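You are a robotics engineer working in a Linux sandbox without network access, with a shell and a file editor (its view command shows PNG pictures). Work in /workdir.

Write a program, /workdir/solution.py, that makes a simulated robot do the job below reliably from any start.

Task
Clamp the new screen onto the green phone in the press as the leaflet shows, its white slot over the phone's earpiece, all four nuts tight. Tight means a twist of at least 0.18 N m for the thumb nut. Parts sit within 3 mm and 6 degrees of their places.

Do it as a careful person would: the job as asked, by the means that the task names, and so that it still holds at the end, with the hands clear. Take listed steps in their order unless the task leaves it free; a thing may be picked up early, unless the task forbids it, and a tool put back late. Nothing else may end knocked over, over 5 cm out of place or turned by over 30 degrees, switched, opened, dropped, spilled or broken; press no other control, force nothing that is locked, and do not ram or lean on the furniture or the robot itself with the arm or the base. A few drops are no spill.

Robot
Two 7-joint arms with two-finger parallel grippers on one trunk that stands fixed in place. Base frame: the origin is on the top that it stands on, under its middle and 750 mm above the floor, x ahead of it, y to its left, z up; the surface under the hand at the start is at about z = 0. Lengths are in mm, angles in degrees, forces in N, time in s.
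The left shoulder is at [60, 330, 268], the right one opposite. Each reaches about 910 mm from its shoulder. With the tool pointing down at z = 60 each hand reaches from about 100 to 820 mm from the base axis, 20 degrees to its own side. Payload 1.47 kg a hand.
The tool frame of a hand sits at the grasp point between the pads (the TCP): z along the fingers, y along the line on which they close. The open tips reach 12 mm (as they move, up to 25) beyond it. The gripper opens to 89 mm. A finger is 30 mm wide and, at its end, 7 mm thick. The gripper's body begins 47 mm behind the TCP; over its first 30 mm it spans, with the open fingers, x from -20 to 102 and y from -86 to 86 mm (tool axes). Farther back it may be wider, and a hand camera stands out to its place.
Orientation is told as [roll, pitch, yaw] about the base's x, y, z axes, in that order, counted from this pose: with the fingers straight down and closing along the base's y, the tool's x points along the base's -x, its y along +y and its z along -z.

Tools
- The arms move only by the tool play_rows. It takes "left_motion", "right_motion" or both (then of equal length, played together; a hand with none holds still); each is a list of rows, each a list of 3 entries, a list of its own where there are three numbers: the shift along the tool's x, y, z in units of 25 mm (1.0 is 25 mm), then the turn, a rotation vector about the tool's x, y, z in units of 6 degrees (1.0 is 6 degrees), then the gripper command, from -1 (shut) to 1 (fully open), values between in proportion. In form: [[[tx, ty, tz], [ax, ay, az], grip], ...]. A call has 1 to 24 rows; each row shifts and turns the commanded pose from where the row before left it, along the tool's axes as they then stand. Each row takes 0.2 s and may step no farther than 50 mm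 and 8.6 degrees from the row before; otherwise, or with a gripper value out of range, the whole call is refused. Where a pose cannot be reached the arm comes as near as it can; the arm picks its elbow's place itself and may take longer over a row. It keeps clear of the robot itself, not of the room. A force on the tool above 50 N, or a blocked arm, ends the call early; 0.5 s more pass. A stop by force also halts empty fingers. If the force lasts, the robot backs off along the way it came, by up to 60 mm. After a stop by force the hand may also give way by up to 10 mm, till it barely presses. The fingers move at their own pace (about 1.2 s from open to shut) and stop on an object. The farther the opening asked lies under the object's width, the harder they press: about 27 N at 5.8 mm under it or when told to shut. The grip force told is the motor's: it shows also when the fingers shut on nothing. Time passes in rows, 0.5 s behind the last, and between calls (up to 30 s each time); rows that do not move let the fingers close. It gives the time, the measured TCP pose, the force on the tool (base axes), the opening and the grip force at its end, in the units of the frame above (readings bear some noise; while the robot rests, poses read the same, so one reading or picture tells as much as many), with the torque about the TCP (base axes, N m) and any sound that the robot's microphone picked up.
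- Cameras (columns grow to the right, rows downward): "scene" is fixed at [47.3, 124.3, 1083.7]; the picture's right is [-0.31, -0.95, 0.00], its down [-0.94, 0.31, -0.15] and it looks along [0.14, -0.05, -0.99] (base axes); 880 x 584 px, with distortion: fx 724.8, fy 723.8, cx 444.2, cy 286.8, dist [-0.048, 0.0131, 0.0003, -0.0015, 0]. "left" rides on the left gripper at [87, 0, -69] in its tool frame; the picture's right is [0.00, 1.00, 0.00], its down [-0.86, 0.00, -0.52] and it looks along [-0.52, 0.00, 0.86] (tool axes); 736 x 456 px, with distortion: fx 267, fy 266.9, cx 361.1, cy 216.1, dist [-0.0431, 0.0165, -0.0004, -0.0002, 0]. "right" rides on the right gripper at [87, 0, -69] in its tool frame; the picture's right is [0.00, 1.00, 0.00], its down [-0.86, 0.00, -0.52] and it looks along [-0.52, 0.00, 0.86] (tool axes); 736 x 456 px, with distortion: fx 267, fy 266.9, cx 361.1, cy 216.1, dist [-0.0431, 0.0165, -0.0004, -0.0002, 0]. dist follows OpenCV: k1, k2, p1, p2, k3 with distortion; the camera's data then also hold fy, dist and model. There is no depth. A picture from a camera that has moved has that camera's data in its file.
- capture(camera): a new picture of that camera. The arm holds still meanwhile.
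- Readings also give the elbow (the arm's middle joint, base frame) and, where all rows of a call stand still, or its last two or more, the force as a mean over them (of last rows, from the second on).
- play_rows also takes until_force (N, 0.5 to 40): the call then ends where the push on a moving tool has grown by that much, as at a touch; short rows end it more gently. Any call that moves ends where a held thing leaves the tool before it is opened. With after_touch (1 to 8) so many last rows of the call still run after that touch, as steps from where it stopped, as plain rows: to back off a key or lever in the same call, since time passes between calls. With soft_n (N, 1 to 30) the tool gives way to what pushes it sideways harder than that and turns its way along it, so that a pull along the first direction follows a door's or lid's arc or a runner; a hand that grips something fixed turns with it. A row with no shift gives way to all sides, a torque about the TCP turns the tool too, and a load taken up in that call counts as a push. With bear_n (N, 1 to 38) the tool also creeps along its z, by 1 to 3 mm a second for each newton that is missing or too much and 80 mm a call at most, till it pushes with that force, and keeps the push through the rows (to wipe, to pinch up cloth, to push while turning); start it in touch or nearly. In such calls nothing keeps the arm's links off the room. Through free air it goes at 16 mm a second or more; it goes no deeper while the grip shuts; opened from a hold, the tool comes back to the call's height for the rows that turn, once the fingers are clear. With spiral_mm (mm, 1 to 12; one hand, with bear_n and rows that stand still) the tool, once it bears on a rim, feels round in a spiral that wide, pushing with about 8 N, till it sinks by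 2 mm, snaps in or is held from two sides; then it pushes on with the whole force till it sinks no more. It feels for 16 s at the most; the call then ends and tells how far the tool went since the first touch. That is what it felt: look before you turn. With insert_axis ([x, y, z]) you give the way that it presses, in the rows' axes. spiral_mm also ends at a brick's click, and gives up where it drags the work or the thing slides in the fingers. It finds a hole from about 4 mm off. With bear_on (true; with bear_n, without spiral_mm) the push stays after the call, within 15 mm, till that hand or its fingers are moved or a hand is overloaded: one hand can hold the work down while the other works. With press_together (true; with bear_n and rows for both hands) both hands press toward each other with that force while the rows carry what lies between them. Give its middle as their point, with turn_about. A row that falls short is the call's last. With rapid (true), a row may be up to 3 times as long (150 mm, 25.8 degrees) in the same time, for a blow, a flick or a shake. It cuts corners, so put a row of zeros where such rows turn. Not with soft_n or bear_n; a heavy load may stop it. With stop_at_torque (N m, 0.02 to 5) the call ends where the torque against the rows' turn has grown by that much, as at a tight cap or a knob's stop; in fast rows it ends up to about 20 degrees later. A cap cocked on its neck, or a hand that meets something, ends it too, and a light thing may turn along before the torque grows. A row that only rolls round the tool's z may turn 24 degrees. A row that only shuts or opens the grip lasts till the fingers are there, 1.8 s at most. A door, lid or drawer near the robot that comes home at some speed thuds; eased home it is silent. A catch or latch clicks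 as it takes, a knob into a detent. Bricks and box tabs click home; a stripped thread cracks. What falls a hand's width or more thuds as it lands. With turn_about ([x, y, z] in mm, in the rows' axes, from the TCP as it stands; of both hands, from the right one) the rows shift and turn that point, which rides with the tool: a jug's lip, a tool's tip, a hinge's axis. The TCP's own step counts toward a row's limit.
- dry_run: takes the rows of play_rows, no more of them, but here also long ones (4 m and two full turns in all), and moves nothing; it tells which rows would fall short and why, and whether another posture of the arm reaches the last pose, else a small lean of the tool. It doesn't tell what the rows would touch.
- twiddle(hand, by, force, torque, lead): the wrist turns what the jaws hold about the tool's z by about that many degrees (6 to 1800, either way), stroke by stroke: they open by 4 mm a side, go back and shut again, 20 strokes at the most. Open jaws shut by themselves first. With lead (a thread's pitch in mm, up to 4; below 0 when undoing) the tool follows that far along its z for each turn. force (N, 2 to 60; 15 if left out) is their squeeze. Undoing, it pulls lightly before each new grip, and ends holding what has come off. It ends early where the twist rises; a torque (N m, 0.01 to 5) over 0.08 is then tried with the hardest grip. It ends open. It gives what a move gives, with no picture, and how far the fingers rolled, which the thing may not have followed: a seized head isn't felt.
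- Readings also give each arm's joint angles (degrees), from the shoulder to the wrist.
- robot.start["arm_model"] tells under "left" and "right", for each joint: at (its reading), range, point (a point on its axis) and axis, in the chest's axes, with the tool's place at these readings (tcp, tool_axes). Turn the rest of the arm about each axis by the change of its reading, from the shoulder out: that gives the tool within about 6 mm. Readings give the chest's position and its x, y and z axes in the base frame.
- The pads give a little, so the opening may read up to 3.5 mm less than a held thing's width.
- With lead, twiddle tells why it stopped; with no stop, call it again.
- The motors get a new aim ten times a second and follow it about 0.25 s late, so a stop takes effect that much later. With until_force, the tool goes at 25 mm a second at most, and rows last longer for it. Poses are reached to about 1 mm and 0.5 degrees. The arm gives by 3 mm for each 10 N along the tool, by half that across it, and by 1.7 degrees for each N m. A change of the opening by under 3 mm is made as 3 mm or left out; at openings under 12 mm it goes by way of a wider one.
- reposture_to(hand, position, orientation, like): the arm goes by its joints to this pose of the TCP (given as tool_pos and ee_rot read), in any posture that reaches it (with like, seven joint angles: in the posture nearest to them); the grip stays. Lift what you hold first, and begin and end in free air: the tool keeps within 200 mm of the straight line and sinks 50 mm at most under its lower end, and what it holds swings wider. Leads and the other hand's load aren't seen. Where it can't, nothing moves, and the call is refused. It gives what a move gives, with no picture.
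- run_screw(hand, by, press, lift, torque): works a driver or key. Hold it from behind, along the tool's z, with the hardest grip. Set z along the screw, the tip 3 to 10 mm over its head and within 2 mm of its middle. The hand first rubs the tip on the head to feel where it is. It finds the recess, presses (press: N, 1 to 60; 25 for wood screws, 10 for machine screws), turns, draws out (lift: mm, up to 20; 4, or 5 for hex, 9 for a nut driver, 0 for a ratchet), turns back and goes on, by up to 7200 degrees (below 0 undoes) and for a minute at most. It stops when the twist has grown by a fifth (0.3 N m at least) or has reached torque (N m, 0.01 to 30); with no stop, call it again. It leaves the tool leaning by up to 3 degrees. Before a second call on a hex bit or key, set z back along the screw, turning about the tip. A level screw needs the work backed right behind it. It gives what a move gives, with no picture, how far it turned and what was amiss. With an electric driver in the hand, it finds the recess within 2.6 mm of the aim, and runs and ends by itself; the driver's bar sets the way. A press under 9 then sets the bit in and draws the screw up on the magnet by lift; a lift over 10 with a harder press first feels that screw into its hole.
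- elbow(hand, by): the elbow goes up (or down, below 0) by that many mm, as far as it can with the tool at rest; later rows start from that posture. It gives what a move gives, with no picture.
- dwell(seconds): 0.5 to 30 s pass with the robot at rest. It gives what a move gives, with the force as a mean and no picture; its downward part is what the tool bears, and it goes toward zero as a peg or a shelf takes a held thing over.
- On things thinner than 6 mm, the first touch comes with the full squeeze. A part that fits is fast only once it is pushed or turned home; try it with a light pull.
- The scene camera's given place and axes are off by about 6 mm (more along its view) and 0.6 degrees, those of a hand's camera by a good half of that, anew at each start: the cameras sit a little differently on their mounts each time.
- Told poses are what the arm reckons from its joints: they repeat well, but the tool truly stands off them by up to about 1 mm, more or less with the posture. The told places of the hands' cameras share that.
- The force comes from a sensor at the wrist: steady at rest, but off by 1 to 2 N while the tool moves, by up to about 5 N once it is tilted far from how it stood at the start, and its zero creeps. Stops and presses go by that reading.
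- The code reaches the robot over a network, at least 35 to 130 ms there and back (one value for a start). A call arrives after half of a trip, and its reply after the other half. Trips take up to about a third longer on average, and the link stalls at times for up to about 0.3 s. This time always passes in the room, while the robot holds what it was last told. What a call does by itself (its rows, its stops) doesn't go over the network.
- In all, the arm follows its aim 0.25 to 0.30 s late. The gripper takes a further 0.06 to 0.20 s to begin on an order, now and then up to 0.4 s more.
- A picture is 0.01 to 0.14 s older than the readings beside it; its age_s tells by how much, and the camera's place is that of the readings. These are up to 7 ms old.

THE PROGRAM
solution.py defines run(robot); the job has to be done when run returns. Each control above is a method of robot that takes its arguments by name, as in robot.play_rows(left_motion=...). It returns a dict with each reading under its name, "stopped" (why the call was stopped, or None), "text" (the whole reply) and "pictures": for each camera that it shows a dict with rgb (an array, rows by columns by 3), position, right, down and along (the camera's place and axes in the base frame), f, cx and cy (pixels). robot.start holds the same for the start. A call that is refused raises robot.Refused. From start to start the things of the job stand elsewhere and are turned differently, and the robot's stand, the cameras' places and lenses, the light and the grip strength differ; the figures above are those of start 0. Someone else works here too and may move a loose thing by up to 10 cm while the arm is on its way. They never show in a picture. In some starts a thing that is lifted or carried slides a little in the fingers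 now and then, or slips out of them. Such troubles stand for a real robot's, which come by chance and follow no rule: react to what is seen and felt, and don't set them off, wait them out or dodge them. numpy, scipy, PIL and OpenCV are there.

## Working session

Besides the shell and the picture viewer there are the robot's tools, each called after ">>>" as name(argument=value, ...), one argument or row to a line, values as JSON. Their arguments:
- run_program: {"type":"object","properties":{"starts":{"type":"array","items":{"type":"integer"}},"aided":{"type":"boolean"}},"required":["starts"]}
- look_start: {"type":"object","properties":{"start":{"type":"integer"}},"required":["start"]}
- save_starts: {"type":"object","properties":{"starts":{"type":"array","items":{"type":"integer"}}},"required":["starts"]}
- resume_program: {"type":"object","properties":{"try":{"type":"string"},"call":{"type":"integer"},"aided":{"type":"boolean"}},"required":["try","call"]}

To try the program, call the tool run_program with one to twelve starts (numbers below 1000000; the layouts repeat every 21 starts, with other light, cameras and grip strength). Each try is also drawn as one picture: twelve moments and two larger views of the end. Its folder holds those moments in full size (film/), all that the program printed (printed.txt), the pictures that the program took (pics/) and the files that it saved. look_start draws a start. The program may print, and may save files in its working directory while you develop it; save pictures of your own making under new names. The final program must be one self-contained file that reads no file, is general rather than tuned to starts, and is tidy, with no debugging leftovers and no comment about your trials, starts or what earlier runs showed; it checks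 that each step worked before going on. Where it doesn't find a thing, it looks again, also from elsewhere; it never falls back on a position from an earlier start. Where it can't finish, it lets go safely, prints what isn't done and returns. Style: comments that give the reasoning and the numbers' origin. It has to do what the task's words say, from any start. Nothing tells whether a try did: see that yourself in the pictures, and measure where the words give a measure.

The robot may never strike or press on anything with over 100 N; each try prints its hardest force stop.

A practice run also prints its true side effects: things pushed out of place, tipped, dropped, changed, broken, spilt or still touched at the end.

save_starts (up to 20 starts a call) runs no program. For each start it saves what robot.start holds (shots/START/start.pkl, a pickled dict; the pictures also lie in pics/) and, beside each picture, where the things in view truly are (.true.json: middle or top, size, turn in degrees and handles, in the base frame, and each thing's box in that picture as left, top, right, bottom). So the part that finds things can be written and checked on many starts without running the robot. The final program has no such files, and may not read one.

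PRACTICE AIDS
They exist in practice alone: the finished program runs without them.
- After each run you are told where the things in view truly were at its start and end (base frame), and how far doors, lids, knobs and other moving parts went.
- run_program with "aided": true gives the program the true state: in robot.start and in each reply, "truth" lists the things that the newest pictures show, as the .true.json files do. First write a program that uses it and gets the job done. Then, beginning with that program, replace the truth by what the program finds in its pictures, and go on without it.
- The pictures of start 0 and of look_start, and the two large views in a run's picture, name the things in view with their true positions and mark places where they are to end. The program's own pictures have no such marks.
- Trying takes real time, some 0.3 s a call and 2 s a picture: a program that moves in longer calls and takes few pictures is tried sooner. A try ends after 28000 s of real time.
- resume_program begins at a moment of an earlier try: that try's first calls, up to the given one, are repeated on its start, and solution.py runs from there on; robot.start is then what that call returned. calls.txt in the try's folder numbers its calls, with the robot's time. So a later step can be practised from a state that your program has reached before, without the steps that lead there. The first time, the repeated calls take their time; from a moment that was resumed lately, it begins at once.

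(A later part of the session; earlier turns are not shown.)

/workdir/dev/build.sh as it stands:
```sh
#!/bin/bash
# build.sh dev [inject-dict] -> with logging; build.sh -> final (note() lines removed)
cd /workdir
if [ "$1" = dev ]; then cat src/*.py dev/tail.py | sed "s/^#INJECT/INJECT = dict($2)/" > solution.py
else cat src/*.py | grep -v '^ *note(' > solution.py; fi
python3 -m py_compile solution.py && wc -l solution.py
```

```bash
cd /workdir; ls runs | tail -12; grep -h -B2 -A3 "did not get hold of the stop" runs/066_*/printed.txt | cut -c1-220 | head -120
```

```text
065_start377
066_start381
066_start382
066_start383
066_start384
066_start385
066_start386
066_start387
066_start388
066_start389
066_start390
066_start391
```

```bash
cd /workdir; cat src/f_arms.py
```

```text
# --------------------------------------------------------------------------------------
# The arms: their postures, and moving them.
# --------------------------------------------------------------------------------------

class Setback(Exception):
    """A step didn't work out; the job looks again and goes on from what it finds."""


class OutOfReach(Setback):
    """The arm can't do what was planned; nothing has changed on the table."""


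class PressMoved(Setback):
    """The press isn't where it was last seen."""


# Balls that stand for an arm: 2 for its column, 5 from the shoulder to the elbow, 4 on to the wrist, and
# 7 in the tool frame for the hand. Their radii give the distances that the robot keeps, as dry_run tells them.
HAND_BALLS = np.array([(0, 0, -240), (0, 0, -165), (0, 41, -75), (0, -41, -75), (87, 0, -70), (0, 22, 0), (0, -22, 0)])
RADII = np.array([63, 63, 63, 55, 55, 60, 65, 65, 65, 62, 80, 82, 75, 48, 48, 22, 25, 25])


class Links:
    """An arm's kinematics from the robot's own model, for many postures at once."""

    def __init__(self, model, chest):
        self.at, self.range = np.array(model['at']), np.array(model['range'])
        self.axes = unit(np.array(model['axis'])) @ chest[:3, :3].T
        self.points = apply(chest, model['point'])
        self.tool = chest @ frame(model['tcp'], np.array(model['tool_axes']).T)
        self.cross = np.cross(np.eye(3), self.axes[:, None])
        self.shoulder = self.points[0]

    def forward(self, joints):
        """The tool's poses, and a point on each joint's axis with that axis."""
        angles = np.radians(joints - self.at)[..., None, None]
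        turns = np.eye(3) + np.sin(angles) * self.cross + (1 - np.cos(angles)) * (self.cross @ self.cross)
        rotation, offset = np.tile(np.eye(3), (len(joints), 1, 1)), np.zeros((len(joints), 3))
        points, axes = [], []
        for k, point in enumerate(self.points):
            points.append(rotation @ point + offset)
            axes.append(rotation @ self.axes[k])
            rotation = rotation @ turns[:, k]
            offset = points[-1] - rotation @ point
        poses = np.tile(np.eye(4), (len(joints), 1, 1))
        poses[:, :3, :3], poses[:, :3, 3] = rotation, offset
        return poses @ self.tool, np.stack(points, 1), np.stack(axes, 1)

    def solve(self, goals, joints, rounds):
        """Moves each posture to its goal by the least joint motion; also tells which got there."""
        low, high = self.range[:, 0] + 3, self.range[:, 1] - 3
        for done in range(rounds + 1):
            poses, points, axes = self.forward(joints)
            # A radian of the tool's turn counts as 250 mm, the length of the hand from the wrist.
            turning = Rotation.from_matrix(goals[:, :3, :3] @ np.swapaxes(poses[:, :3, :3], 1, 2)).as_rotvec()
            error = np.c_[goals[:, :3, 3] - poses[:, :3, 3], 250 * turning]
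            if done == rounds or norm(error).max() < 1:
                return joints, norm(error) < 2
            effect = np.concatenate([np.cross(axes, poses[:, None, :3, 3] - points), 250 * axes], 2)
            for _ in range(2):
                square = np.swapaxes(effect, 1, 2) @ effect + 100 * np.eye(6)
                step = np.degrees(effect @ np.linalg.solve(square, error[..., None]))[..., 0]
                # A joint that is at its limit and would go on is left out, and the others try again.
                effect = effect * ~((joints <= low) & (step < 0) | (joints >= high) & (step > 0))[..., None]
            joints = np.clip(joints + step / np.maximum(abs(step).max(1, keepdims=True) / 30, 1), low, high)

    def balls(self, joints):
        """The centres of the balls that stand for the arm; see RADII."""
        poses, points, _ = self.forward(joints)
        column = np.broadcast_to(self.shoulder - np.outer((180, 90), (0, 0, 1)), (len(joints), 2, 3))
        upper = np.linspace(points[:, 1], points[:, 2], 5, axis=1)
        fore = np.linspace(points[:, 3], points[:, 4], 5, axis=1)[:, 1:]
        return np.concatenate([column, upper, fore, placed(HAND_BALLS, poses)], 1)

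    def gap(self, joints, strangers):
        """How far each posture keeps the arm from itself and from the strangers, which are balls too."""
        balls = self.balls(joints)
        own = norm(balls[:, 9:, None] - balls[:, None, :6]) - RADII[9:, None] - RADII[:6]
        other = norm(balls[:, 4:, None] - strangers[:, :3]) - RADII[4:, None] - strangers[:, 3]
        return np.minimum(own.min((1, 2)), other.min((1, 2)))

    def strain(self, joints, strangers):
        """How awkward each posture is: 0 for a relaxed one, infinite for one that isn't clear."""
        gap = self.gap(joints, strangers)
        margin = np.minimum(joints - self.range[:, 0], self.range[:, 1] - joints)
        strain = ((ramp(margin, 25, 0) ** 2).sum(1) * 2 + ramp(gap, 25, 0) ** 2 * 5
                  + (joints[:, 2] / 90) ** 2 + (joints[:, 4] / 120) ** 2 + 3 * ramp(joints[:, 5], 15, 0)
                  # Nearly stretched out, the arm can't lift straight up.
                  + 3 * ramp(joints[:, 3], 45, 20))
        return np.where(gap > 0, strain, np.inf)

    def postures(self, goals, strangers):
        """The easiest posture for each goal, and its strain."""
        # Seeds: the plain posture and, for goals near the arm's own foot, the elbow swung to either
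        # side; each with the hand at three turns.
        kinds = np.array([(0, 0, 0, 120, 0, 60), (30, -25, -30, 160, -20, 45), (-30, -25, 30, 160, 20, 45)], float)
        goals = np.array(goals)
        away = goals[:, :3, 3] - self.shoulder
        bearing = np.degrees(np.arctan2(away[:, 1], away[:, 0])) * self.axes[0, 2]
        near = norm(away[:, :2]) < 260
        tries = [(k, np.r_[seed[0] + bearing[k], seed[1:], roll]) for k in np.flatnonzero(norm(away[:, :2]) < 900)
                 for seed in (kinds if near[k] else kinds[:1]) for roll in (-120, 0, 120)]
        best, least = np.zeros((len(goals), 7)), np.full(len(goals), np.inf)
        if tries:
            owners, seeds = map(np.array, zip(*tries))
            joints, reached = self.solve(goals[owners], seeds, 25)
            for k, posture, strain in zip(owners, joints, np.where(reached, self.strain(joints, strangers), np.inf)):
                if strain < least[k]:
                    best[k], least[k] = posture, strain
        return best, least


# The pole that carries the scene camera leans back from the mast's plate; as balls (x, y, z, radius).
POLE = np.linspace((-2, 0, 104, 35), (-110, 0, 583, 35), 12)


class Arm:
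    """One arm and its camera. `aim` is the pose that the robot was last told, as well as it is known."""

    def __init__(self, robot, side, readings):
        self.robot, self.side, self.readings = robot, side, readings
        chest = frame(readings['chest position'], np.array(readings['chest axes']).T)
        self.links, self.mount = Links(readings['arm_model'][side], chest), Mount()
        self.skew, self.asked = np.eye(4), OPEN
        self.aim = self.pose
        # Parked, the hand is out to its own side, far enough for the upper arm to stand straight up.
        self.outward = 1 if side == 'left' else -1
        self.rest = upright(*self.links.shoulder[:2] + (260, 370 * self.outward), 180 + 55 * self.outward, TALL + 75) @ DOWN
        self.rest_posture = self.links.postures([self.rest], POLE)[0]
        self.strangers = POLE
        self.parked = False

    def reading(self, name):
        return self.readings[f'{self.side}_{name}']

    @property
    def pose(self):
        return self.mount.arm @ tool_pose(self.reading('tool_pos'), self.reading('ee_rot')) @ self.skew

    @property
    def joints(self):
        return np.array(self.reading('joint angles'))

    @property
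    def opening(self):
        return self.reading('gripper_width')

    def call(self, tool, **arguments):
        """Moves by one of the robot's tools; tells why it ended early or was refused, if so."""
        self.parked = False
        try:
            reply = getattr(self.robot, tool)(**arguments)
        except self.robot.Refused as refusal:
            reply = {'stopped': f'refused: {refusal}'}
        # A row that falls short ends the call too, though the reply doesn't count that as a stop.
        short = next((f'out of reach in {why}' for name, why in reply.items() if 'out of reach' in name), None)
        self.readings.update(reply, stopped=reply['stopped'] or short)
        return self.readings['stopped']

    def look(self):
        view = View(self.robot.capture(camera=self.side)['pictures'][self.side], self.mount, self.opening)
        # The camera's told pose and the tool's differ by some tenths of a mm. Parts are measured
        # from the camera, so the tool is reckoned from there too.
        change = inverse(self.pose) @ view.tool
        self.skew, self.aim = self.skew @ change, self.aim @ change
        return view

    def rows(self, poses, step, turn_step):
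        rows, here = [], self.aim
        for pose in poses:
            distance, angle = apart(here, pose)
            count = int(max(distance / step, angle / turn_step)) + 1
            for there in [blend(here, pose, k / count) for k in range(1, count + 1)]:
                motion, here = untwist(inverse(here) @ there), there
                rows.append([(motion[:3] / 25).tolist(), (motion[3:] / 6).tolist(), 2 * self.asked / OPEN - 1])
        return rows

    def play(self, rows, **options):
        for first in range(0, len(rows), 24):
            stopped = self.call('play_rows', **{f'{self.side}_motion': rows[first:first + 24]}, **options)
            if stopped:
                self.aim = self.pose
                return stopped
        return None

    def attempt(self, *poses, step=30.0, **options):
        """Goes through the poses in straight lines; tells whether it got to the last."""
        if self.play(self.rows(poses, step, 8.0), **options):
            return False
        distance, angle = apart(poses[-1], self.pose)
        reached = distance < 4 and angle < 2
        # Each move lands with a scatter of some 0.4 mm that doesn't last, so only half of a miss is believed.
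        self.aim = blend(poses[-1], self.pose, 0.5) if reached else self.pose
        return reached

    def move(self, *poses, **options):
        """Like attempt, but it has to get there. After a call that has pressed on something, the robot's aim may lie
        off its pose, so a small miss is made up for. A large one isn't: the straight way on may not be free."""
        if self.attempt(*poses, **options):
            return
        if self.readings['stopped'] or apart(self.aim, poses[-1])[0] > 15 or not self.attempt(poses[-1], **options):
            raise Setback(f'the {self.side} hand did not get where it should ({self.readings["stopped"]})')

    def press(self, poses, force, **options):
        """Goes through the poses while the tool bears along its fingers with that force."""
        self.play(self.rows(poses, 4, 8), bear_n=force, **options)
        self.aim = self.pose

    def roll(self, angle, pace, **options):
        """Rolls the tool about its z; rows that do nothing else may turn by up to 24 degrees."""
        count = int(np.ceil(abs(angle) / pace))
        self.aim = self.aim @ turn(z=angle)
        return self.play([[[0, 0, 0], [0, 0, angle / count / 6], 2 * self.asked / OPEN - 1] for _ in range(count)], **options)

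    def roll_left(self):
        """How far the wrist can still roll about the tool's z, the way that screws a nut on."""
        way = np.sign(self.links.axes[6] @ self.links.tool[:3, 2])
        return (way * (self.links.range[6] - self.joints[6])).max() - 5

    def can_follow(self, poses):
        """The robot's own word on whether its rows get through these poses from here."""
        poses = [poses[k] for k in np.unique(np.linspace(0, len(poses) - 1, 24).round().astype(int))]
        try:
            return 'short' not in self.robot.dry_run(**{f'{self.side}_motion': self.rows(poses, 1e3, 1e3)})['text']
        except self.robot.Refused:
            return False

    def set_opening(self, opening):
        self.asked = float(np.clip(opening, 0, OPEN))
        if abs(self.opening - self.asked) > 1:
            self.play(self.rows([self.aim], 1, 1))

    def swing(self, posture, pose=None):
        """Goes to a posture by the joints. The robot strays at most 200 mm from the straight line and
        50 mm under it, so a swing that comes near those bounds is made in halves."""
        way = self.links.forward(np.linspace(self.joints, posture, 21))[0]
        places = way[:, :3, 3]
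        if (norm(places - np.linspace(places[0], places[-1], 21)).max() > 130
                or places[:, 2].min() < places[[0, -1], 2].min() - 30):
            return self.swing((self.joints + posture) / 2) and self.swing(posture, pose)
        pose = way[-1] if pose is None else pose
        told = inverse(self.mount.arm) @ pose @ inverse(self.skew)
        stopped = self.call('reposture_to', hand=self.side, position=place_of(told).tolist(),
                            orientation=roll_pitch_yaw(told).tolist(), like=posture.tolist())
        self.aim = self.pose
        if stopped and stopped.startswith('refused'):
            # Rows may come nearer to the other arm than a swing may.
            return self.attempt(*way[2:-1:2], pose, step=45)
        return not stopped and apart(pose, self.pose)[0] < 10

    def approaches(self, goals):
        """The easiest posture for each goal, and its strain there or on the way in."""
        postures, strains = self.links.postures(goals, self.strangers)
        behind, reached = self.links.solve(backed(goals, HOVER), postures, 8)
        return postures, np.maximum(strains, np.where(reached, self.links.strain(behind, self.strangers), np.inf))

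    def drawn_in(self, pose):
        """The pose moved to where the arm turns freely: 340 mm from the shoulder, ahead of the mast, over all
        that stands, and with the fingers straight down, as a leaning hand would fold the arm up there."""
        away = (place_of(pose) - self.links.shoulder) * (1, 1, 0)
        bearing = self.outward * max(self.outward * np.degrees(np.arctan2(away[1], away[0])), -50)
        place = place_of(pose) - away + apply(turn(z=bearing), (340, 0, 0))
        return at_least(frame(place, (tilt_up(-pose[:3, 2]) @ pose)[:3, :3]), TALL + 75)

    def routes(self, goal, posture, room):
        """Free ways to over a goal, as (poses, postures): direct and low ones first, then high and drawn-in ones."""
        high = TALL + 75
        for first, last, kind in ((110, 110, 'direct'), (170, 110, 'direct'), (170, 170, 'direct'), (110, 110, 'in'),
                                  (170, 170, 'in'), (240, 240, 'in'), (high, high, 'direct'), (high, 110, 'in'),
                                  (110, high, 'in'), (170, 170, 'unwinding'), (high, high, 'unwinding')):
            start, end = at_least(self.aim, first), at_least(goal, last)
            stations = [start, end] if kind == 'direct' else [start, self.drawn_in(start), self.drawn_in(end), end]
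            seeds = np.repeat([self.joints, posture], len(stations) // 2, 0)
            postures, reached = self.links.solve(np.array(stations), seeds, 20)
            if kind == 'unwinding':
                # A shoulder that has got twisted round is wound back with the upper arm upright and the forearm level.
                postures = np.insert(postures, 2, postures[1:3].mean(0) * (1, 0, 1, 0, 0, 0, 1) + (0, 0, 0, 90, 0, 90, 0), 0)
                stations.insert(2, self.links.forward(postures)[0][2])
            way = np.concatenate([np.linspace(a, b, 30) for a, b in zip(postures, postures[1:])])
            # Between its ends the swing may differ from this guess, and is given more room.
            spare = np.minimum(np.sin(np.linspace(0, np.pi, len(way))) * 5, 1)
            if (reached.all() and (self.links.gap(way, self.strangers) > 15 * spare - 15).all()
                    and (room.clearance(self.links.forward(way)[0], self.opening) >= 30 * spare).all()):
                yield stations, postures

    def draw_in(self, room):
        """Gets out of a cramped posture along straight lines, on which the robot itself keeps its arms apart."""
        inside = self.drawn_in(self.aim)
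        for start in (at_least(self.aim, height) for height in (110, 170, 240, TALL + 75)):
            if (room.clearance(np.array([blend(start, inside, k / 40) for k in range(41)]), self.opening) > 10).all():
                return self.attempt(start, inside, step=45)
        return False

    def travel(self, goal, posture, room):
        """Takes the empty hand to a pose. A way that the robot gives up is planned anew from where it ended."""
        for skip in (0, 0, 2):
            for stations, postures in itertools.islice(self.routes(goal, posture, room), skip, skip + 1):
                if apart(self.aim, stations[0])[0] > 2:
                    self.attempt(stations[0], step=45)
                if all(map(self.swing, postures[1:], stations[1:])) and (
                        apart(stations[-1], goal)[0] < 2 or self.attempt(goal, step=45)):
                    return
            self.draw_in(room)
        raise OutOfReach(f'there is no free way for the {self.side} hand')

    def park(self, room):
        if not self.parked:
            self.travel(self.rest, self.rest_posture[0], room)
            self.parked = True
```

```bash
cd /workdir; ls runs/066_start390; grep -h -B3 -A1 "did not get hold of the stop" runs/06[46]_*/notes* | cut -c1-200 | head -150
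```

```text
calls.txt
film
film.png
notes.txt
pics
printed.txt
rec.pkl
snaps.pkl
solution.py
192 follow [-0.01 0.01 -0.00] 0.82 4.9
195 follow [0.01 -0.01 -0.00] 0.76 0
197 grip -8.2 [-1.7 1.5 6.6]
199 SETBACK the fingers did not get hold of the stop
199 SNAP 199
--
177 follow [-0.03 -0.07 -0.00] 0.73 0
179 STOP play_rows 1 (right hand): the held thing left the tool; the commanded pose is now the measured one
179 grip -10.8 [-0.30 0.10 1.1]
181 SETBACK the fingers did not get hold of the stop
181 SNAP 181
--
203 follow [-0.09 -0.21 -0.00] 0.77 5.5
206 follow [-0.21 -0.48 0.00] 0.79 0
208 grip -7.9 [1.0 0.20 -0.90]
210 SETBACK the fingers did not get hold of the stop
210 SNAP 209
--
395 follow [-0.65 -0.28 0.00] 0.80 2.7
398 follow [0.00 0.00 0.00] 0.74 0
400 grip -5.6 [-0.80 0.90 1.6]
402 SETBACK the fingers did not get hold of the stop
402 SNAP 401
--
438 follow [0.16 0.07 0.00] 0.95 2.7
441 follow [-0.24 -0.10 0.00] 0.83 0
443 grip -5.2 [-1.6 0.70 1.8]
445 SETBACK the fingers did not get hold of the stop
445 SNAP 443
--
505 follow [-0.28 -0.12 -0.00] 0.80 0
507 STOP play_rows 1 (left hand): the held thing left the tool; the commanded pose is now the measured one
507 grip -11.6 [-1.0 -0.30 1.6]
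509 SETBACK the fingers did not get hold of the stop
509 SNAP 506
--
539 follow [-0.04 -0.02 0.00] 0.97 1.9
542 follow [0.13 0.06 0.00] 0.83 0
544 grip -4.8 [-2.2 1.5 2.3]
546 SETBACK the fingers did not get hold of the stop
546 SNAP 542
--
573 follow [0.02 0.01 0.00] 0.97 2.9
576 follow [0.17 0.07 0.00] 0.79 0
578 grip -5.6 [-1.5 0.90 1.6]
580 SETBACK the fingers did not get hold of the stop
580 SNAP 576
--
616 follow [-0.08 0.08 -0.00] 0.81 0
618 STOP play_rows 1 (right hand): the held thing left the tool; the commanded pose is now the measured one
618 grip -7.3 [-0.50 0.10 1.1]
620 SETBACK the fingers did not get hold of the stop
620 SNAP 616
```

```bash
cd /workdir; cat src/a_geometry.py src/b_shapes.py
```

```text
"""Builds up the phone press as its leaflet shows: corner stops, pad, phone, screen, plate, bars, washers
and nuts, and then tightens the nuts crosswise.

The hands' cameras survey the table and are calibrated on the parts themselves. Each part is measured
again from close by, carried by whichever arm reaches both it and its seat (or else by way of the table),
set in by feel, and checked in a picture. A part that was moved or has slipped is searched for, and is
slid clear or turned back on its feet if need be. All four nuts are turned snug before any is turned
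tight by the wrist's torque, and at the end the stops are looked over once more.
"""
import collections
import contextlib
import functools
import itertools

import cv2
import numpy as np
from scipy import ndimage
from scipy.spatial import ConvexHull
from scipy.spatial.transform import Rotation


# --------------------------------------------------------------------------------------
# Poses: 4 x 4 matrices, in mm; angles are in degrees throughout.
# --------------------------------------------------------------------------------------

def frame(position=(0, 0, 0), axes=None):
    pose = np.eye(4)
    pose[:3, 3] = position
    if axes is not None:
        pose[:3, :3] = axes
    return pose


def shift(x=0.0, y=0.0, z=0.0):
    return frame((x, y, z))


def twist(motion):
    """A pose from six numbers: a shift and a rotation vector."""
    return frame(motion[:3], cv2.Rodrigues(np.radians(np.array(motion[3:], float)))[0])


def untwist(pose):
    return np.r_[pose[:3, 3], Rotation.from_matrix(pose[:3, :3]).as_rotvec(degrees=True)]


def turn(x=0.0, y=0.0, z=0.0):
    return twist((0, 0, 0, x, y, z))


def upright(x, y, yaw=0.0, z=0.0):
    return twist((x, y, z, 0, 0, yaw))


def inverse(pose):
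    return np.linalg.inv(pose)


def nudged(pose, motion):
    """The pose shifted along the base's axes, and turned about them where it stands."""
    step = twist(motion)
    return frame(place_of(pose) + place_of(step), step[:3, :3] @ pose[:3, :3])


def tilt_up(way):
    """The least turn that makes a direction point straight up."""
    axis = np.cross(way, (0, 0, 1))
    angle = np.degrees(np.arctan2(norm(axis), way[2]))
    return turn(*angle * unit(axis)) if norm(axis) > 1e-6 else turn(x=angle)


def apply(pose, points):
    return np.asarray(points, float) @ pose[:3, :3].T + pose[:3, 3]


def place_of(pose):
    return pose[:3, 3]


def yaw_of(pose):
    return np.degrees(np.arctan2(pose[1, 0], pose[0, 0]))


def lean_of(pose):
    """How far a pose's z axis is from the vertical, up or down."""
    return np.degrees(np.arccos(min(1.0, abs(pose[2, 2]))))


def norm(vectors):
    return np.linalg.norm(vectors, axis=-1)


def unit(vectors):
    return vectors / np.maximum(norm(vectors), 1e-9)[..., None]


def apart(a, b):
    """The distance and the angle between two poses."""
    step = untwist(inverse(a) @ b)
    return norm(step[:3]), norm(step[3:])


def blend(a, b, share):
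    return a @ twist(share * untwist(inverse(a) @ b))


def raised(pose, by):
    return shift(z=by) @ pose


def at_least(pose, z):
    return raised(pose, max(z - pose[2, 3], 0))


def backed(tool, by):
    """A tool's pose drawn back along its fingers."""
    return tool @ shift(z=-by)


def ramp(value, zero, one):
    """A soft threshold: 0 at `zero` and beyond, 1 at `one` and beyond."""
    return np.clip((value - zero) / (one - zero), 0, 1)


# The tool with its fingers straight down, from which the robot counts its orientation.
DOWN = turn(y=180)


def tool_pose(position, roll_pitch_yaw):
    return frame(position, Rotation.from_euler('xyz', roll_pitch_yaw, degrees=True).as_matrix()) @ DOWN


def roll_pitch_yaw(pose):
    return Rotation.from_matrix((pose @ DOWN)[:3, :3]).as_euler('xyz', degrees=True)


# --------------------------------------------------------------------------------------
# Shapes. All sizes were measured in close pictures of the kit and of the hand.
# --------------------------------------------------------------------------------------

def oblong(length, width, radius=0.0, at=(0, 0)):
    """The outline of a rectangle with rounded corners, anticlockwise."""
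    points = []
    for k, (sx, sy) in enumerate(((1, 1), (-1, 1), (-1, -1), (1, -1))):
        for angle in np.radians(90 * k + np.linspace(0, 90, 4 if radius else 1)):
            points.append((sx * (length / 2 - radius) + radius * np.cos(angle),
                           sy * (width / 2 - radius) + radius * np.sin(angle)))
    return np.array(points) + at


def disc(diameter, at=(0, 0), sides=24):
    """A polygon whose sides, where edges are sampled, touch the circle."""
    angles = np.arange(sides) * 2 * np.pi / sides
    return diameter / 2 / np.cos(np.pi / sides) * np.c_[np.cos(angles), np.sin(angles)] + at


def at_height(outline, z):
    return np.c_[outline, np.full(len(outline), float(z))]


def prism(outline, low, high):
    return np.r_[at_height(outline, low), at_height(outline, high)]


class Shape:
    """Convex solids, which hide and obstruct, and samples of the edges that pictures show.

    An edge sample is a point, the edge's direction, the normals of the two faces that meet
    there, and 1 if the edge is sharp or 0 if it shows only as an outline.
    """

    def __init__(self, spacing=4.0):
        self.spacing = spacing
        self.corners, self.planes = [], []
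        self.edges = np.zeros((0, 13))

    def solid(self, corners):
        self.corners.append(corners)
        self.planes.append(np.unique(ConvexHull(corners).equations.round(6), axis=0))
        return self

    def edge(self, a, b, normal1, normal2, sharp=1):
        # Long edges are sampled more thinly, so that short ones keep their say in a fit.
        count = int(np.clip(round(norm(b - a) / self.spacing), 1, 14))
        points = a + (b - a) * ((np.arange(count) + 0.5) / count)[:, None]
        rest = np.r_[unit(b - a), normal1, normal2, sharp]
        self.edges = np.r_[self.edges, np.c_[points, np.tile(rest, (count, 1))]]

    def walls(self, *levels):
        """The edges of an upright body that is given as (outline, z) from its foot up."""
        rings = [at_height(outline, z) for outline, z in levels]
        count = len(rings[0])
        sides = [unit(np.cross(np.roll(a, -1, 0) - a, b - a)) for a, b in zip(rings, rings[1:])]
        faces = [np.tile((0, 0, -1), (count, 1))] + sides + [np.tile((0, 0, 1), (count, 1))]
        for k, ring in enumerate(rings):
            for i in range(count):
                j = (i + 1) % count
                if faces[k][i] @ faces[k + 1][i] < 0.99:
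                    self.edge(ring[i], ring[j], faces[k][i], faces[k + 1][i])
                if k and ring[0, 2] - rings[k - 1][0, 2] > 3:
                    self.edge(rings[k - 1][j], ring[j], faces[k][i], faces[k][j],
                              faces[k][i] @ faces[k][j] < 0.5)
        return self

    def body(self, *levels):
        return self.solid(np.concatenate([at_height(*level) for level in levels])).walls(*levels)

    def block(self, outline, low, high):
        return self.body((outline, low), (outline, high))

    def mark(self, outline, z, facing=1):
        """The rim of a hole or of a patch on a face that looks up (or down)."""
        rim = at_height(outline, z)
        for a, b in zip(rim, np.roll(rim, -1, 0)):
            self.edge(a, b, (0, 0, facing), (0, 0, facing))
        return self

    def hides(self, eye, points):
        """Which of the points lie in or behind a solid, seen from `eye` (all in own axes)."""
        hidden = np.zeros(len(points), bool)
        for planes in self.planes:
            # Shrunk by 0.3 mm, so that a solid doesn't hide the edges on its own faces.
            start = planes[:, :3] @ eye + planes[:, 3] + 0.3
            rate = (points - eye) @ planes[:, :3].T
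            rate[abs(rate) < 1e-9] = 1e-9
            enter = np.where(rate < 0, -start / rate, 0).max(1)
            leave = np.where(rate > 0, -start / rate, 1).min(1)
            hidden |= np.maximum(enter, 0) < np.minimum(leave, 1)
        return hidden

    def depth(self, points):
        """How far the deepest of the points lies inside a solid (in own axes)."""
        return max(-(points @ planes[:, :3].T + planes[:, 3]).max(1).min() for planes in self.planes)


BASE_TOP, PEG_TOP, STUD_TOP = 14.0, 27.0, 64.0
CORNERS = ((1, 1), (-1, 1), (-1, -1), (1, -1))
PEGS = np.array(CORNERS) * (75.5, 40.5)
STUDS = np.array(CORNERS) * (40.0, 48.0)


def press_shape():
    shape = Shape().block(oblong(190, 130, 6), 0, BASE_TOP)
    for peg, stud in zip(PEGS, STUDS):
        shape.body((oblong(8, 8, at=peg), BASE_TOP), (oblong(8, 8, at=peg), PEG_TOP - 2),
                   (oblong(6, 6, at=peg), PEG_TOP))
        shape.body((disc(7.5, stud, 12), BASE_TOP), (disc(7.5, stud, 12), STUD_TOP - 2),
                   (disc(6, stud, 12), STUD_TOP))
    return shape


def stop_shape():
    """A square socket at the origin; its arms reach along -x and -y and are chamfered inside."""
    def outline(inner):
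        return np.array([(8, 8), (-8, 8), (-8, 1), (-24, 1), (-24, inner), (inner, inner),
                         (inner, -24), (1, -24), (1, -8), (8, -8)], float)
    shape = Shape(2.5).walls((outline(-8), 0), (outline(-8), 16.6), (outline(-5.6), 19))
    for block in (oblong(16, 16), oblong(25, 9, at=(-11.5, -3.5)), oblong(9, 25, at=(-3.5, -11.5))):
        shape.solid(np.r_[prism(block, 0, 16.6), at_height(np.where(block == -8, -5.6, block), 19)])
    return shape.mark(oblong(8.4, 8.4), 19).mark(oblong(8.4, 8.4), 0, -1)


def holed(shape, diameter, height, places=((0, 0),)):
    for at in places:
        shape.mark(disc(diameter, at, 16), height).mark(disc(diameter, at, 16), 0, -1)
    return shape


PANEL, BATTERY = oblong(104, 54, at=(-7.7, 0)), oblong(24, 14, at=(-31.7, 0))
EARPIECE, SLOT = oblong(5, 18, at=(57.7, 0)), oblong(3.2, 18, at=(57.8, 0))
SHAPES = {
    'press': press_shape(),
    'stop': stop_shape(),
    'pad': Shape().block(oblong(132, 62, 6), 0, 6),
    'phone': Shape().block(oblong(134, 64, 7), 0, 8).mark(PANEL, 6.5).mark(BATTERY, 6.5).mark(EARPIECE, 6.5),
    'screen': Shape().block(oblong(131, 61, 6), 0, 2).mark(SLOT, 2),
    'plate': Shape().block(oblong(132, 62, 6.5), 0, 10),
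    'bar': holed(Shape().block(oblong(124, 24), 0, 12), 10, 12, ((48, 0), (-48, 0))),
    'washer': holed(Shape().block(disc(20), 0, 4), 9, 4),
    'nut': holed(Shape().block(disc(16), 0, 6).block(disc(28), 6, 16), 8.8, 16),
}

HEIGHT = {kind: max(corners[:, 2].max() for corners in shape.corners) for kind, shape in SHAPES.items()}


def lowest_point(kind, pose):
    return apply(pose, np.concatenate(SHAPES[kind].corners))[:, 2].min()


def lying(kind, up):
    """A part's pose on the table with that direction of its own pointing up, its middle over the origin."""
    corners = apply(tilt_up(up), np.concatenate(SHAPES[kind].corners))
    return shift(*-corners.mean(0)[:2], -corners[:, 2].min()) @ tilt_up(up)


OPEN = 89.0


def tip_reach(opening):
    """How far the tips stand beyond the TCP: the fingers swing on links of 55 mm."""
    return np.sqrt(55 ** 2 - ((opening - 17.9) / 2) ** 2) - 29.6


def finger_sections(opening):
    """A finger's sections from its tip up, as (half width, inner y, outer y, z) at both ends."""
    y, z = opening / 2, tip_reach(opening)
    return (((15, y, y + 7.5, z), (15, y, y + 7.5, z - 7)),
            ((15, y, y + 14, z - 7), (15, y, y + 17, z - 42)),
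            ((19, y, y + 17, z - 42), (19, y, y + 36, z - 62)),
            ((19, y, y + 36, z - 62), (19, min(y, 20), y + 42, -77)))


@functools.lru_cache(maxsize=None)
def hand_shape(opening, margin=1.5):
    """What of the hand its own camera sees, grown by a margin, in the tool frame."""
    shape = Shape().solid(prism(oblong(66 + 2 * margin, 120), -140, margin - 47))
    for side in (1, -1):
        for section in finger_sections(opening):
            shape.solid(np.array([(sx * (half + margin), side * y, z + grow * margin)
                                  for (half, inner, outer, z), grow in zip(section, (1, -1))
                                  for sx in (1, -1) for y in (inner - margin, outer + margin)]))
    return shape
```

```bash
cd /workdir; cat src/h_bench.py
```

```text
# --------------------------------------------------------------------------------------
# The bench: what is where, as the hands' cameras show it.
# --------------------------------------------------------------------------------------

KIT = {'press': 1, 'stop': 4, 'pad': 1, 'phone': 1, 'screen': 1, 'plate': 1, 'bar': 2, 'washer': 4, 'nut': 4}
ROUND = range(0, 360, 30)
# The leaflet's steps in their order. Each seat is (x, y, z, the yaws that are right) on the press;
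# each z is the one before plus that part's height, the screen lying sunk in the phone's rim.
SEATS = {
    'stop': [(*peg, BASE_TOP, (90 * k,)) for k, peg in enumerate(PEGS)],
    'pad': [(0, 0, BASE_TOP, (0, 180))],
    'phone': [(0, 0, 20.0, (0, 180))],
    'screen': [(0, 0, 26.0, (0, 180))],
    'plate': [(0, 0, 28.0, (0, 180))],
    'bar': [(x, 0, 38.0, (90, 270)) for x in (40, -40)],
    'washer': [(*stud, 50.0, ROUND) for stud in STUDS],
    'nut': [(*stud, 54.0, ROUND) for stud in STUDS],
}
# Where the cameras look straight down from for a survey, as (x, y, the tool's yaw), 420 mm up.
# Together they show all that the arms reach, most of it from three sides or more.
SURVEY = {'right': ((330, -20, -90), (380, -330, -90), (300, -170, 180), (370, -170, 0)),
          'left': ((330, 20, 90), (380, 330, 90), (300, 560, 180), (330, 200, 180), (370, 500, 0))}


def overhead(x, y, yaw, z):
    """The tool's pose that has its camera look straight down from that place."""
    return upright(x, y, yaw, z) @ DOWN @ turn(y=31) @ shift(*-place_of(CAMERA))


class Bench:
    def __init__(self, robot):
        readings = dict(robot.start)
        self.arms = [Arm(robot, side, readings) for side in ('right', 'left')]
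        for arm, other in zip(self.arms, self.arms[::-1]):
            # From the other arm's shoulder and elbow, which bulge, the robot keeps some 35 mm more.
            arm.strangers = np.r_[POLE, np.c_[other.links.balls(other.rest_posture)[0], RADII + 35 * (np.arange(len(RADII)) > 2)]]
        feet = [(FOOT, shift(*column)) for column in COLUMNS]
        self.fixed = self.own_body = stamp(np.zeros(CELLS.shape[:2], np.float32), [(MAST, np.eye(4)), *feet])
        self.foreign = np.full_like(self.fixed, TALL)
        self.parts, self.lost, self.unseen, self.press = [], [], (), None
        self.supports, self.rail_yaw, self.surveys = {}, 0.0, 0

    def heights(self, *without):
        return stamp(self.fixed, [*self.supports.values(), *self.others(*without)])

    def room(self, *without):
        return Room(self.heights(*without))

    def others(self, *parts):
        return [part.thing for part in self.parts if part not in parts]

    def seated(self, kind):
        return [part for part in self.parts if part.kind == kind and part.seat is not None]

    def loose(self, kind):
        return [part for part in self.parts if part.kind == kind and part.seat is None]

    def goals(self, kind):
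        """The free seats of a kind, as (seat, pose) for every pose in which a part is right there."""
        if kind == 'screen':
            # It goes into the phone's rim; the slot and the earpiece are both at their part's +x end.
            return [(0, raised(phone.pose, SEATS['screen'][0][2] - SEATS['phone'][0][2])) for phone in self.seated('phone')]
        taken = [part.seat for part in self.seated(kind)]
        return [(seat, self.press.pose @ upright(x, y, yaw, z)) for seat, (x, y, z, yaws) in enumerate(SEATS[kind])
                for yaw in yaws if seat not in taken]

    def use(self, arm):
        """Gets the other arm out of this one's way."""
        for other in self.arms:
            if other is not arm:
                other.park(self.room())

    def seat_of(self, kind, pose):
        """The free seat that a part at this pose sits in, by the task's 3 mm and 6 degrees; or None."""
        for seat, goal in self.goals(kind):
            x, y, z, *tilt, yaw = untwist(inverse(goal) @ pose)
            if (np.hypot(x, y) < 3 and -2.5 < z < 2.5 + THREAD * (kind == 'nut') and norm(tilt) < 4
                    and abs(yaw) < (16 if kind in ('washer', 'nut') else 6)):
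                return seat
        return None

    def goal_under(self, part):
        """The goal that a part of the stack lies askew over, on the stops and between the studs; or None."""
        for _, goal in self.goals(part.kind) if part.kind in STACK else ():
            x, y, _, *tilt, yaw = untwist(inverse(goal) @ part.pose)
            if abs(x) < 45 and abs(y) < 17 and part.pose[2, 3] < ENTRY[part.kind] + 5 and norm(tilt) < 20 and abs(yaw) < 20:
                return goal
        return None

    def survey_views(self):
        """Views of the whole table; each survey takes them from somewhat other places than the one before."""
        room, views, offset = self.room(), [], 40 * (self.surveys % 3)
        self.surveys += 1
        for arm in sorted(self.arms, key=lambda arm: arm.parked):
            self.use(arm)
            arm.set_opening(OPEN)
            goals = [overhead(x + offset / 2, y - offset * arm.outward, yaw, 420) for x, y, yaw in SURVEY[arm.side]]
            for goal, posture in zip(goals, arm.links.postures(goals, arm.strangers)[0]):
                with contextlib.suppress(OutOfReach):
                    arm.travel(goal, posture, room)
                    views.append(arm.look())
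        return views

    def look_around(self, point, arms=None, height=150):
        """Views of a place from three sides, by the arm that gets nearest to being straight over it."""
        room, offers = self.room(), []
        shifts = lattice((-60, 0, 60, 120), (-120, -60, 0, 60, 120), (0, 70, 190))
        for arm in arms or self.arms:
            stations = []
            for side in (0, 120, 240):
                tools = np.array([upright(point[0] + x, point[1] + y, side + yaw, height + z) @ DOWN
                                  for x, y, z in shifts for yaw in (-30, 30)])
                # A view may be taken from farther off, so it needn't come as near to the other arm as a grasp may.
                postures, strains = arm.links.postures(tools, arm.strangers + (0, 0, 0, 25))
                costs = np.where(room.clearance(tools, OPEN) > 30, 2 * strains, np.inf)
                costs += norm(tools[:, :3, 3] - (*point[:2], height)) / 25
                stations.append((costs.min(), tools[costs.argmin()], postures[costs.argmin()]))
            offers.append((sum(min(cost, 100) for cost, _, _ in stations) + 2 * arm.parked, arm, stations))
        _, arm, stations = min(offers, key=lambda offer: offer[0])
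        self.use(arm)
        arm.set_opening(OPEN)
        views = []
        for cost, tool, posture in sorted(stations, key=lambda station: station[2][6]):
            with contextlib.suppress(OutOfReach):
                if cost < np.inf:
                    arm.travel(tool, posture, room)
                    views.append(arm.look())
        return views

    def first_survey(self):
        """Finds the kit and calibrates the cameras on it."""
        for arm in self.arms:
            arm.attempt(at_least(arm.aim, TALL + 75))
        views, mounts = [], [arm.mount for arm in self.arms]
        for _ in range(2):
            views += self.survey_views()
            for mount in mounts:
                learn_wood(mount, [view for view in views if view.mount is mount])
            # The large parts show even through uncalibrated cameras, and calibrate them for the small ones.
            large = choose(candidates(('press', 'pad', 'phone', 'screen', 'plate', 'bar'), views), KIT)
            calibrate(mounts, views, large, (8, 6, 4, 3, 2, 1.5))
            found = calibrate(mounts, views, choose(candidates(KIT, views), KIT), (3, 2, 1.5))
            note('FOUND', len(found))
            if len(found) == sum(KIT.values()):
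                break
        self.parts = [Part(kind, pose) for kind, pose in found]
        self.unseen = [kind for kind in KIT if len(self.loose(kind)) < KIT[kind]]
        if not self.loose('press'):
            raise Setback('the press base is nowhere to be seen')
        self.press = self.loose('press')[0]
        self.map_table(views)
        # From far off, a camera's place can't well be told from its tilt; close views of the press settle that.
        for arm in sorted(self.arms, key=lambda arm: arm.parked):
            views += self.look_around(place_of(self.press.pose), [arm], 115)
        for part, (_, pose) in zip(self.parts, calibrate(mounts, views, found, (8, 6, 4, 3, 2, 1.5))):
            part.pose = pose

    def map_table(self, views=()):
        """Maps all that stands on the table besides the kit."""
        # The stand and the rail are wood themselves; they are known by what lies on them, and remembered.
        for screen in (part for part in self.loose('screen') if on_support('screen', part.pose)):
            self.supports.setdefault('stand', (STAND, raised(screen.pose, -screen.pose[2, 3])))
        washers = np.array([place_of(part.pose) for part in self.loose('washer') if on_support('washer', part.pose)])
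        if len(washers) > 1 and 'rail' not in self.supports:
            along = np.linalg.svd(washers - washers.mean(0))[2][0]
            self.rail_yaw = np.degrees(np.arctan2(along[1], along[0]))
            self.supports['rail'] = RAIL, upright(*washers.mean(0)[:2], self.rail_yaw)
        if views:
            # What a later survey shows more than the first is only a part that isn't where it was.
            self.foreign = np.minimum(self.foreign, carve(views, self.others()))
        self.fixed = np.where(self.own_body > 0, self.own_body, wall_up(open_ends(lean_leaflets(wary(self.foreign, self.others())))))

    def lose(self, part):
        """Notes that a part is somewhere near its pose, and has to be searched for."""
        self.parts.remove(part)
        self.lost.append(part)

    def is_ours(self, kind, point):
        """What stood at a place besides the kit from the first is another's, unless the first survey missed a part."""
        near = norm(CELLS[..., :2] - point) < WIDTH[kind] / 2
        return near.any() and np.median(self.foreign[near & (self.own_body == 0)].tolist() or 0) < (STUD_TOP if kind in self.unseen else 1)

    def washer_credit(self, pose, views, masks):
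        """A washer has so few edges that, aslant, it fits studs, print and others' things by chance. Its colour has
        to bear it out, which matches by 0.55 to 0.8 where it is, and it mustn't be within 35 mm of such things."""
        match = np.mean([Silhouette(view, 'washer', 'sought', pose, masks).match(pose) for view in best_views(views, pose)] or 0)
        if lean_of(pose) < 20:
            return 0.8 + 0.2 * ramp(match, 0.3, 0.55)
        cluttered = (self.foreign + self.own_body)[norm(CELLS[..., :2] - place_of(pose)[:2]) < 35].any()
        return (0.45 + 0.55 * ramp(match, 0.3, 0.55)) * (0.55 if cluttered else 1)

    def patches(self, kind, views, box, count):
        """Where the views have patches of a kind's colour and size, as (x, y, yaw, the things that were masked)."""
        name, size, press = COLOUR[kind], SIZES[COLOUR[kind]], place_of(self.press.pose)[:2]
        alike = [part.thing for part in self.parts if COLOUR[part.kind] == name and (part.seat is None or name != 'grey')]
        plates, bars = ([part.thing for part in self.seated(under) if kind == 'washer'] for under in ('plate', 'bar'))
        built = [part.thing for part in self.parts if part is self.press or part.seat is not None]
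        for view in views:
            # The plate is as white as a washer, so what shows of it between the bars is left blank.
            blank = cv2.dilate(view.cover(plates), np.ones((5, 5))) > cv2.erode(view.cover(bars), np.ones((5, 5)))
            view.seek_colour(kind, built, blank)

        def at_height_of(z, size, masks=alike, reach=np.inf):
            top = top_view(views, ['sought'], box, CELL, z, masks)['sought']
            return [(x, y, yaw, masks) for _, x, y, yaw in spots(top, 1 - top, box, CELL, size)
                    if norm((x, y) - press) < reach and self.is_ours(kind, (x, y))]

        # It lies on the table or on something known, but not on a peg or a stud.
        ground = sample(ndimage.grey_opening(stamp(np.zeros_like(self.fixed), self.others()), 7),
                        cells_of(grid(box, CELL))[..., ::-1], smooth=cv2.INTER_NEAREST)
        found = at_height_of(ground + HEIGHT[kind] / 2, size)[:count]
        if kind in FLAT:
            # One that hangs on the studs, or stands on its edge against them, shows best at half their height.
            found += at_height_of(35.0, (size[0], 16), reach=130)[:1]
        if kind == 'washer':
            # It may come to rest on its edge, where only its rim is bright, or get in under a bar.
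            found += at_height_of(ground + 15, (18, 7))[:count] + at_height_of(BASE_TOP + 3, size, alike + plates + bars, 130)[:1]
        return found

    def sightings(self, kind, views, box, count):
        """Where the views show a part of that kind besides the known ones, as (grade, pose), best first."""
        others, found = self.others(), []
        tops = stamp(np.zeros_like(self.fixed), others)
        for x, y, yaw, masks in self.patches(kind, views, box, count):
            levels = np.percentile(tops[norm(CELLS[..., :2] - (x, y)) < WIDTH[kind] / 2], (10, 50, 90), method='nearest').round(1)
            levels = {*levels, *(level for level in LEVELS.get(kind, ()) if level > levels[0])}
            grade, pose = fit_fallen(kind, [upright(x, y, yaw, level) for level in sorted(levels)], views, others, masks)
            found.append((grade * (self.washer_credit(pose, views, masks) if kind == 'washer' else 1), pose))
        for plate in self.seated('plate') if kind == 'washer' else ():
            # On the plate only its edges show, so it is tried every 6 mm between the bars.
            near = best_views(views, plate.pose)
            pose, edges = max((fit_edges(kind, plate.pose @ shift(*at), near, others, (3, 3, 0, 0, 0, 0))
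                               for at in lattice(range(-18, 19, 6), range(-27, 28, 6), [HEIGHT['plate']])), key=lambda fit: fit[1])
            found.append((0.8 * edges * credit(kind, pose, near, others), pose))
        for _, goal in {seat: (seat, goal) for seat, goal in self.goals(kind)}.values():
            for lift in (0, 4, 8) if kind in ('washer', 'nut') else (0,):
                pose, edges = fit_facing(kind, raised(goal, lift), best_views(views, goal), others, (1, 1, 2, 0, 0, 2))
                found.append((0.9 * edges * credit(kind, pose, best_views(views, goal), others), pose))
        note('sightings', *(np.r_[grade, place_of(pose), lean_of(pose) * np.sign(pose[2, 2])] for grade, pose in sorted(found, key=lambda entry: -entry[0])[:3]))
        return sorted(found, key=lambda entry: -entry[0])

    def look_for(self, part, point):
        """Whether a lost part is found round that point. Of a part that is there, 0.6 to 0.9 of the
        edges show in their places; of one that isn't, up to 0.3 by chance, and up to 0.5 from afar."""
        for _ in range(2):
            box = np.repeat(point[:2], 2) + (-170, 170, -170, 170)
            views = self.look_around(point)
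            # Whatever befell the part may have moved the press too, and with it all that sits on it.
            if self.is_gone(self.press, views, 0.25):
                self.find_press()
            grade, pose = next(iter(self.sightings(part.kind, views, box, 5) if views else ()), (0, None))
            off = norm(place_of(pose)[:2] - point[:2]) if grade else 0
            if not 0.25 < grade < 0.65 or off < 50:
                break
            point = place_of(pose)
        found = grade > (0.5 if off < 120 else 0.65)
        if found:
            part.pose, part.seat, part.snug, part.fast = pose, self.seat_of(part.kind, pose), False, False
            self.parts.append(part)
            note('REFOUND', part.kind, place_of(pose), np.degrees(np.arccos(pose[2, 2])), part.seat, grade, truth(self.arms[self.arms[0].parked], part.kind, place_of(pose)))
            self.check_neighbours(part, views)
        return found

    def is_gone(self, part, views, least):
        """Whether the views show a good share of a part's place, but less than that share of its edges there."""
        others = self.others(part)
        return (any(Sight(view, *part.thing, others).share > 0.4 for view in views)
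                and fit_edges(part.kind, part.pose, views, others, (1, 1, 0, 0, 0, 1))[1] < least)

    def check_neighbours(self, fallen, views):
        """A part that falls may knock the loose ones near it aside."""
        for part in [part for part in self.parts if part not in (fallen, self.press) and part.seat is None]:
            if norm(place_of(part.pose) - place_of(fallen.pose)) < 130 and self.is_gone(part, views, 0.45):
                note('neighbour', part.kind)
                self.lose(part)

    def search(self, part):
        """Finds a part again: round where it was last, if that is known, and then all over the table."""
        if part.pose is not None and self.look_for(part, place_of(part.pose)):
            return self.map_table()
        views = self.survey_views()
        for grade, pose in self.sightings(part.kind, views, TABLE, 10)[:3]:
            if grade > 0.05 and self.look_for(part, place_of(pose)):
                return self.map_table(views)
        raise Setback(f'a {part.kind} is nowhere to be seen')

    def follow(self, part, view, whole=False):
        """Measures a part anew in a close view, and makes sure that it is still there. Close by the fingers and
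        in their shade fewer of its edges show; which way round it lies can only be told from the whole of it."""
        # With the hand down beside the press, a bar may be in the camera's way; the last measure then stands.
        if not whole and Sight(view, *part.thing, self.others(part)).share < 0.35:
            return
        spin = 0 if part.kind in ('nut', 'washer') and lean_of(part.pose) < 4 else 3
        pose, agree = fit_edges(part.kind, part.pose, [view], self.others(part), (2, 2, 0, 0, 0, spin), CLOSE)
        facing = heading(part.kind, pose, [view]) if whole else 0
        note('follow', untwist(inverse(part.pose) @ pose)[[0, 1, 5]], agree, facing)
        if agree < (0.45 if whole else 0.33) or apart(pose, part.pose)[0] > 6 or facing < -1:
            raise Setback(f'the {part.kind} is not where it was')
        part.pose = pose

    def move_press(self, pose):
        motion = pose @ inverse(self.press.pose)
        for part in self.parts:
            if part is self.press or part.seat is not None:
                part.pose = motion @ part.pose

    def follow_press(self, view):
        """Measures the press anew, by its own edges and by those of the stops, which sit on it without play."""
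        before = self.press.pose
        members = [(part, inverse(before) @ part.pose) for part in (self.press, *self.seated('stop'))]
        sights = [Sight(view, SHAPES[part.kind], part.pose, self.others(part)) for part, _ in members]
        pose = before @ twist(adjust(sights, lambda x: [(before @ twist(x) @ place, None) for _, place in members],
                                     (2, 2, 0.7, 0, 0, 1.5), CLOSE))
        agree = np.average([agreement([sight], pose @ place) for sight, (_, place) in zip(sights, members)],
                           weights=[len(sight.points) + 1e-6 for sight in sights])
        note('press', untwist(inverse(before) @ pose)[[0, 1, 5]], pose[2, 3], agree)
        if agree < 0.25:
            raise PressMoved('the press is not where it was')
        # The press stands on the table: what it seems to be off that is an error of distance along the view.
        along = view.pose[:3, 2]
        self.move_press(frame(-pose[2, 3] * along / along[2]) @ pose)

    def press_in(self, views):
        """Where the views show the press, as (pose, agreement). What sits on it hides its own colour, so it
        is taken for a patch of any of the kit's colours. Its two ends are alike, so the lesser turn is taken."""
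        before = self.press.pose
        box = np.repeat(place_of(before)[:2], 2) + (-250, 250, -250, 250)
        top = top_view(views, ('wood', 'grey', 'yellow', 'red', 'blue'), box, CELL, BASE_TOP)
        wood, fits = top.pop('wood'), [(before, 0.0)]
        for _, x, y, yaw in spots(np.minimum(sum(top.values()), 1), wood, box, CELL, SIZES['teal'])[:3]:
            pose = min((upright(x, y, yaw + half) for half in (0, 180)), key=lambda pose: apart(pose, before)[1])
            load = [(SHAPES[part.kind], pose @ inverse(before) @ part.pose) for part in self.parts if part.seat is not None]
            fits.append(fit_hopping('press', pose, views, load, (3, 3, 0, 0, 0, 4), 4))
        return max(fits, key=lambda fit: fit[1])

    def find_press(self):
        """Finds the press again: from over where it was, or else in a survey of the table."""
        pose, agree = self.press_in(self.look_around(place_of(self.press.pose), height=220))
        if agree < 0.5:
            pose, agree = self.press_in(self.survey_views())
        note('PRESS', place_of(pose), agree)
        if agree > 0.4:
            self.move_press(pose)
```

```bash
cd /workdir; dev/build.sh; python3 dev/unused.py; grep -n "note(\|truth\|INJECT\|open(\|pickle\|import " solution.py; cp solution.py bak/final_066.py; md5sum solution.py
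```

```text
2670 solution.py
unused []
undefined set()
long Counter({120: 49, 130: 13, 140: 4})
10:import collections
11:import contextlib
12:import functools
13:import itertools
15:import cv2
16:import numpy as np
17:from scipy import ndimage
18:from scipy.spatial import ConvexHull
19:from scipy.spatial.transform import Rotation
ac4ba8f19f3e97fddafb04a5162196df  solution.py
```

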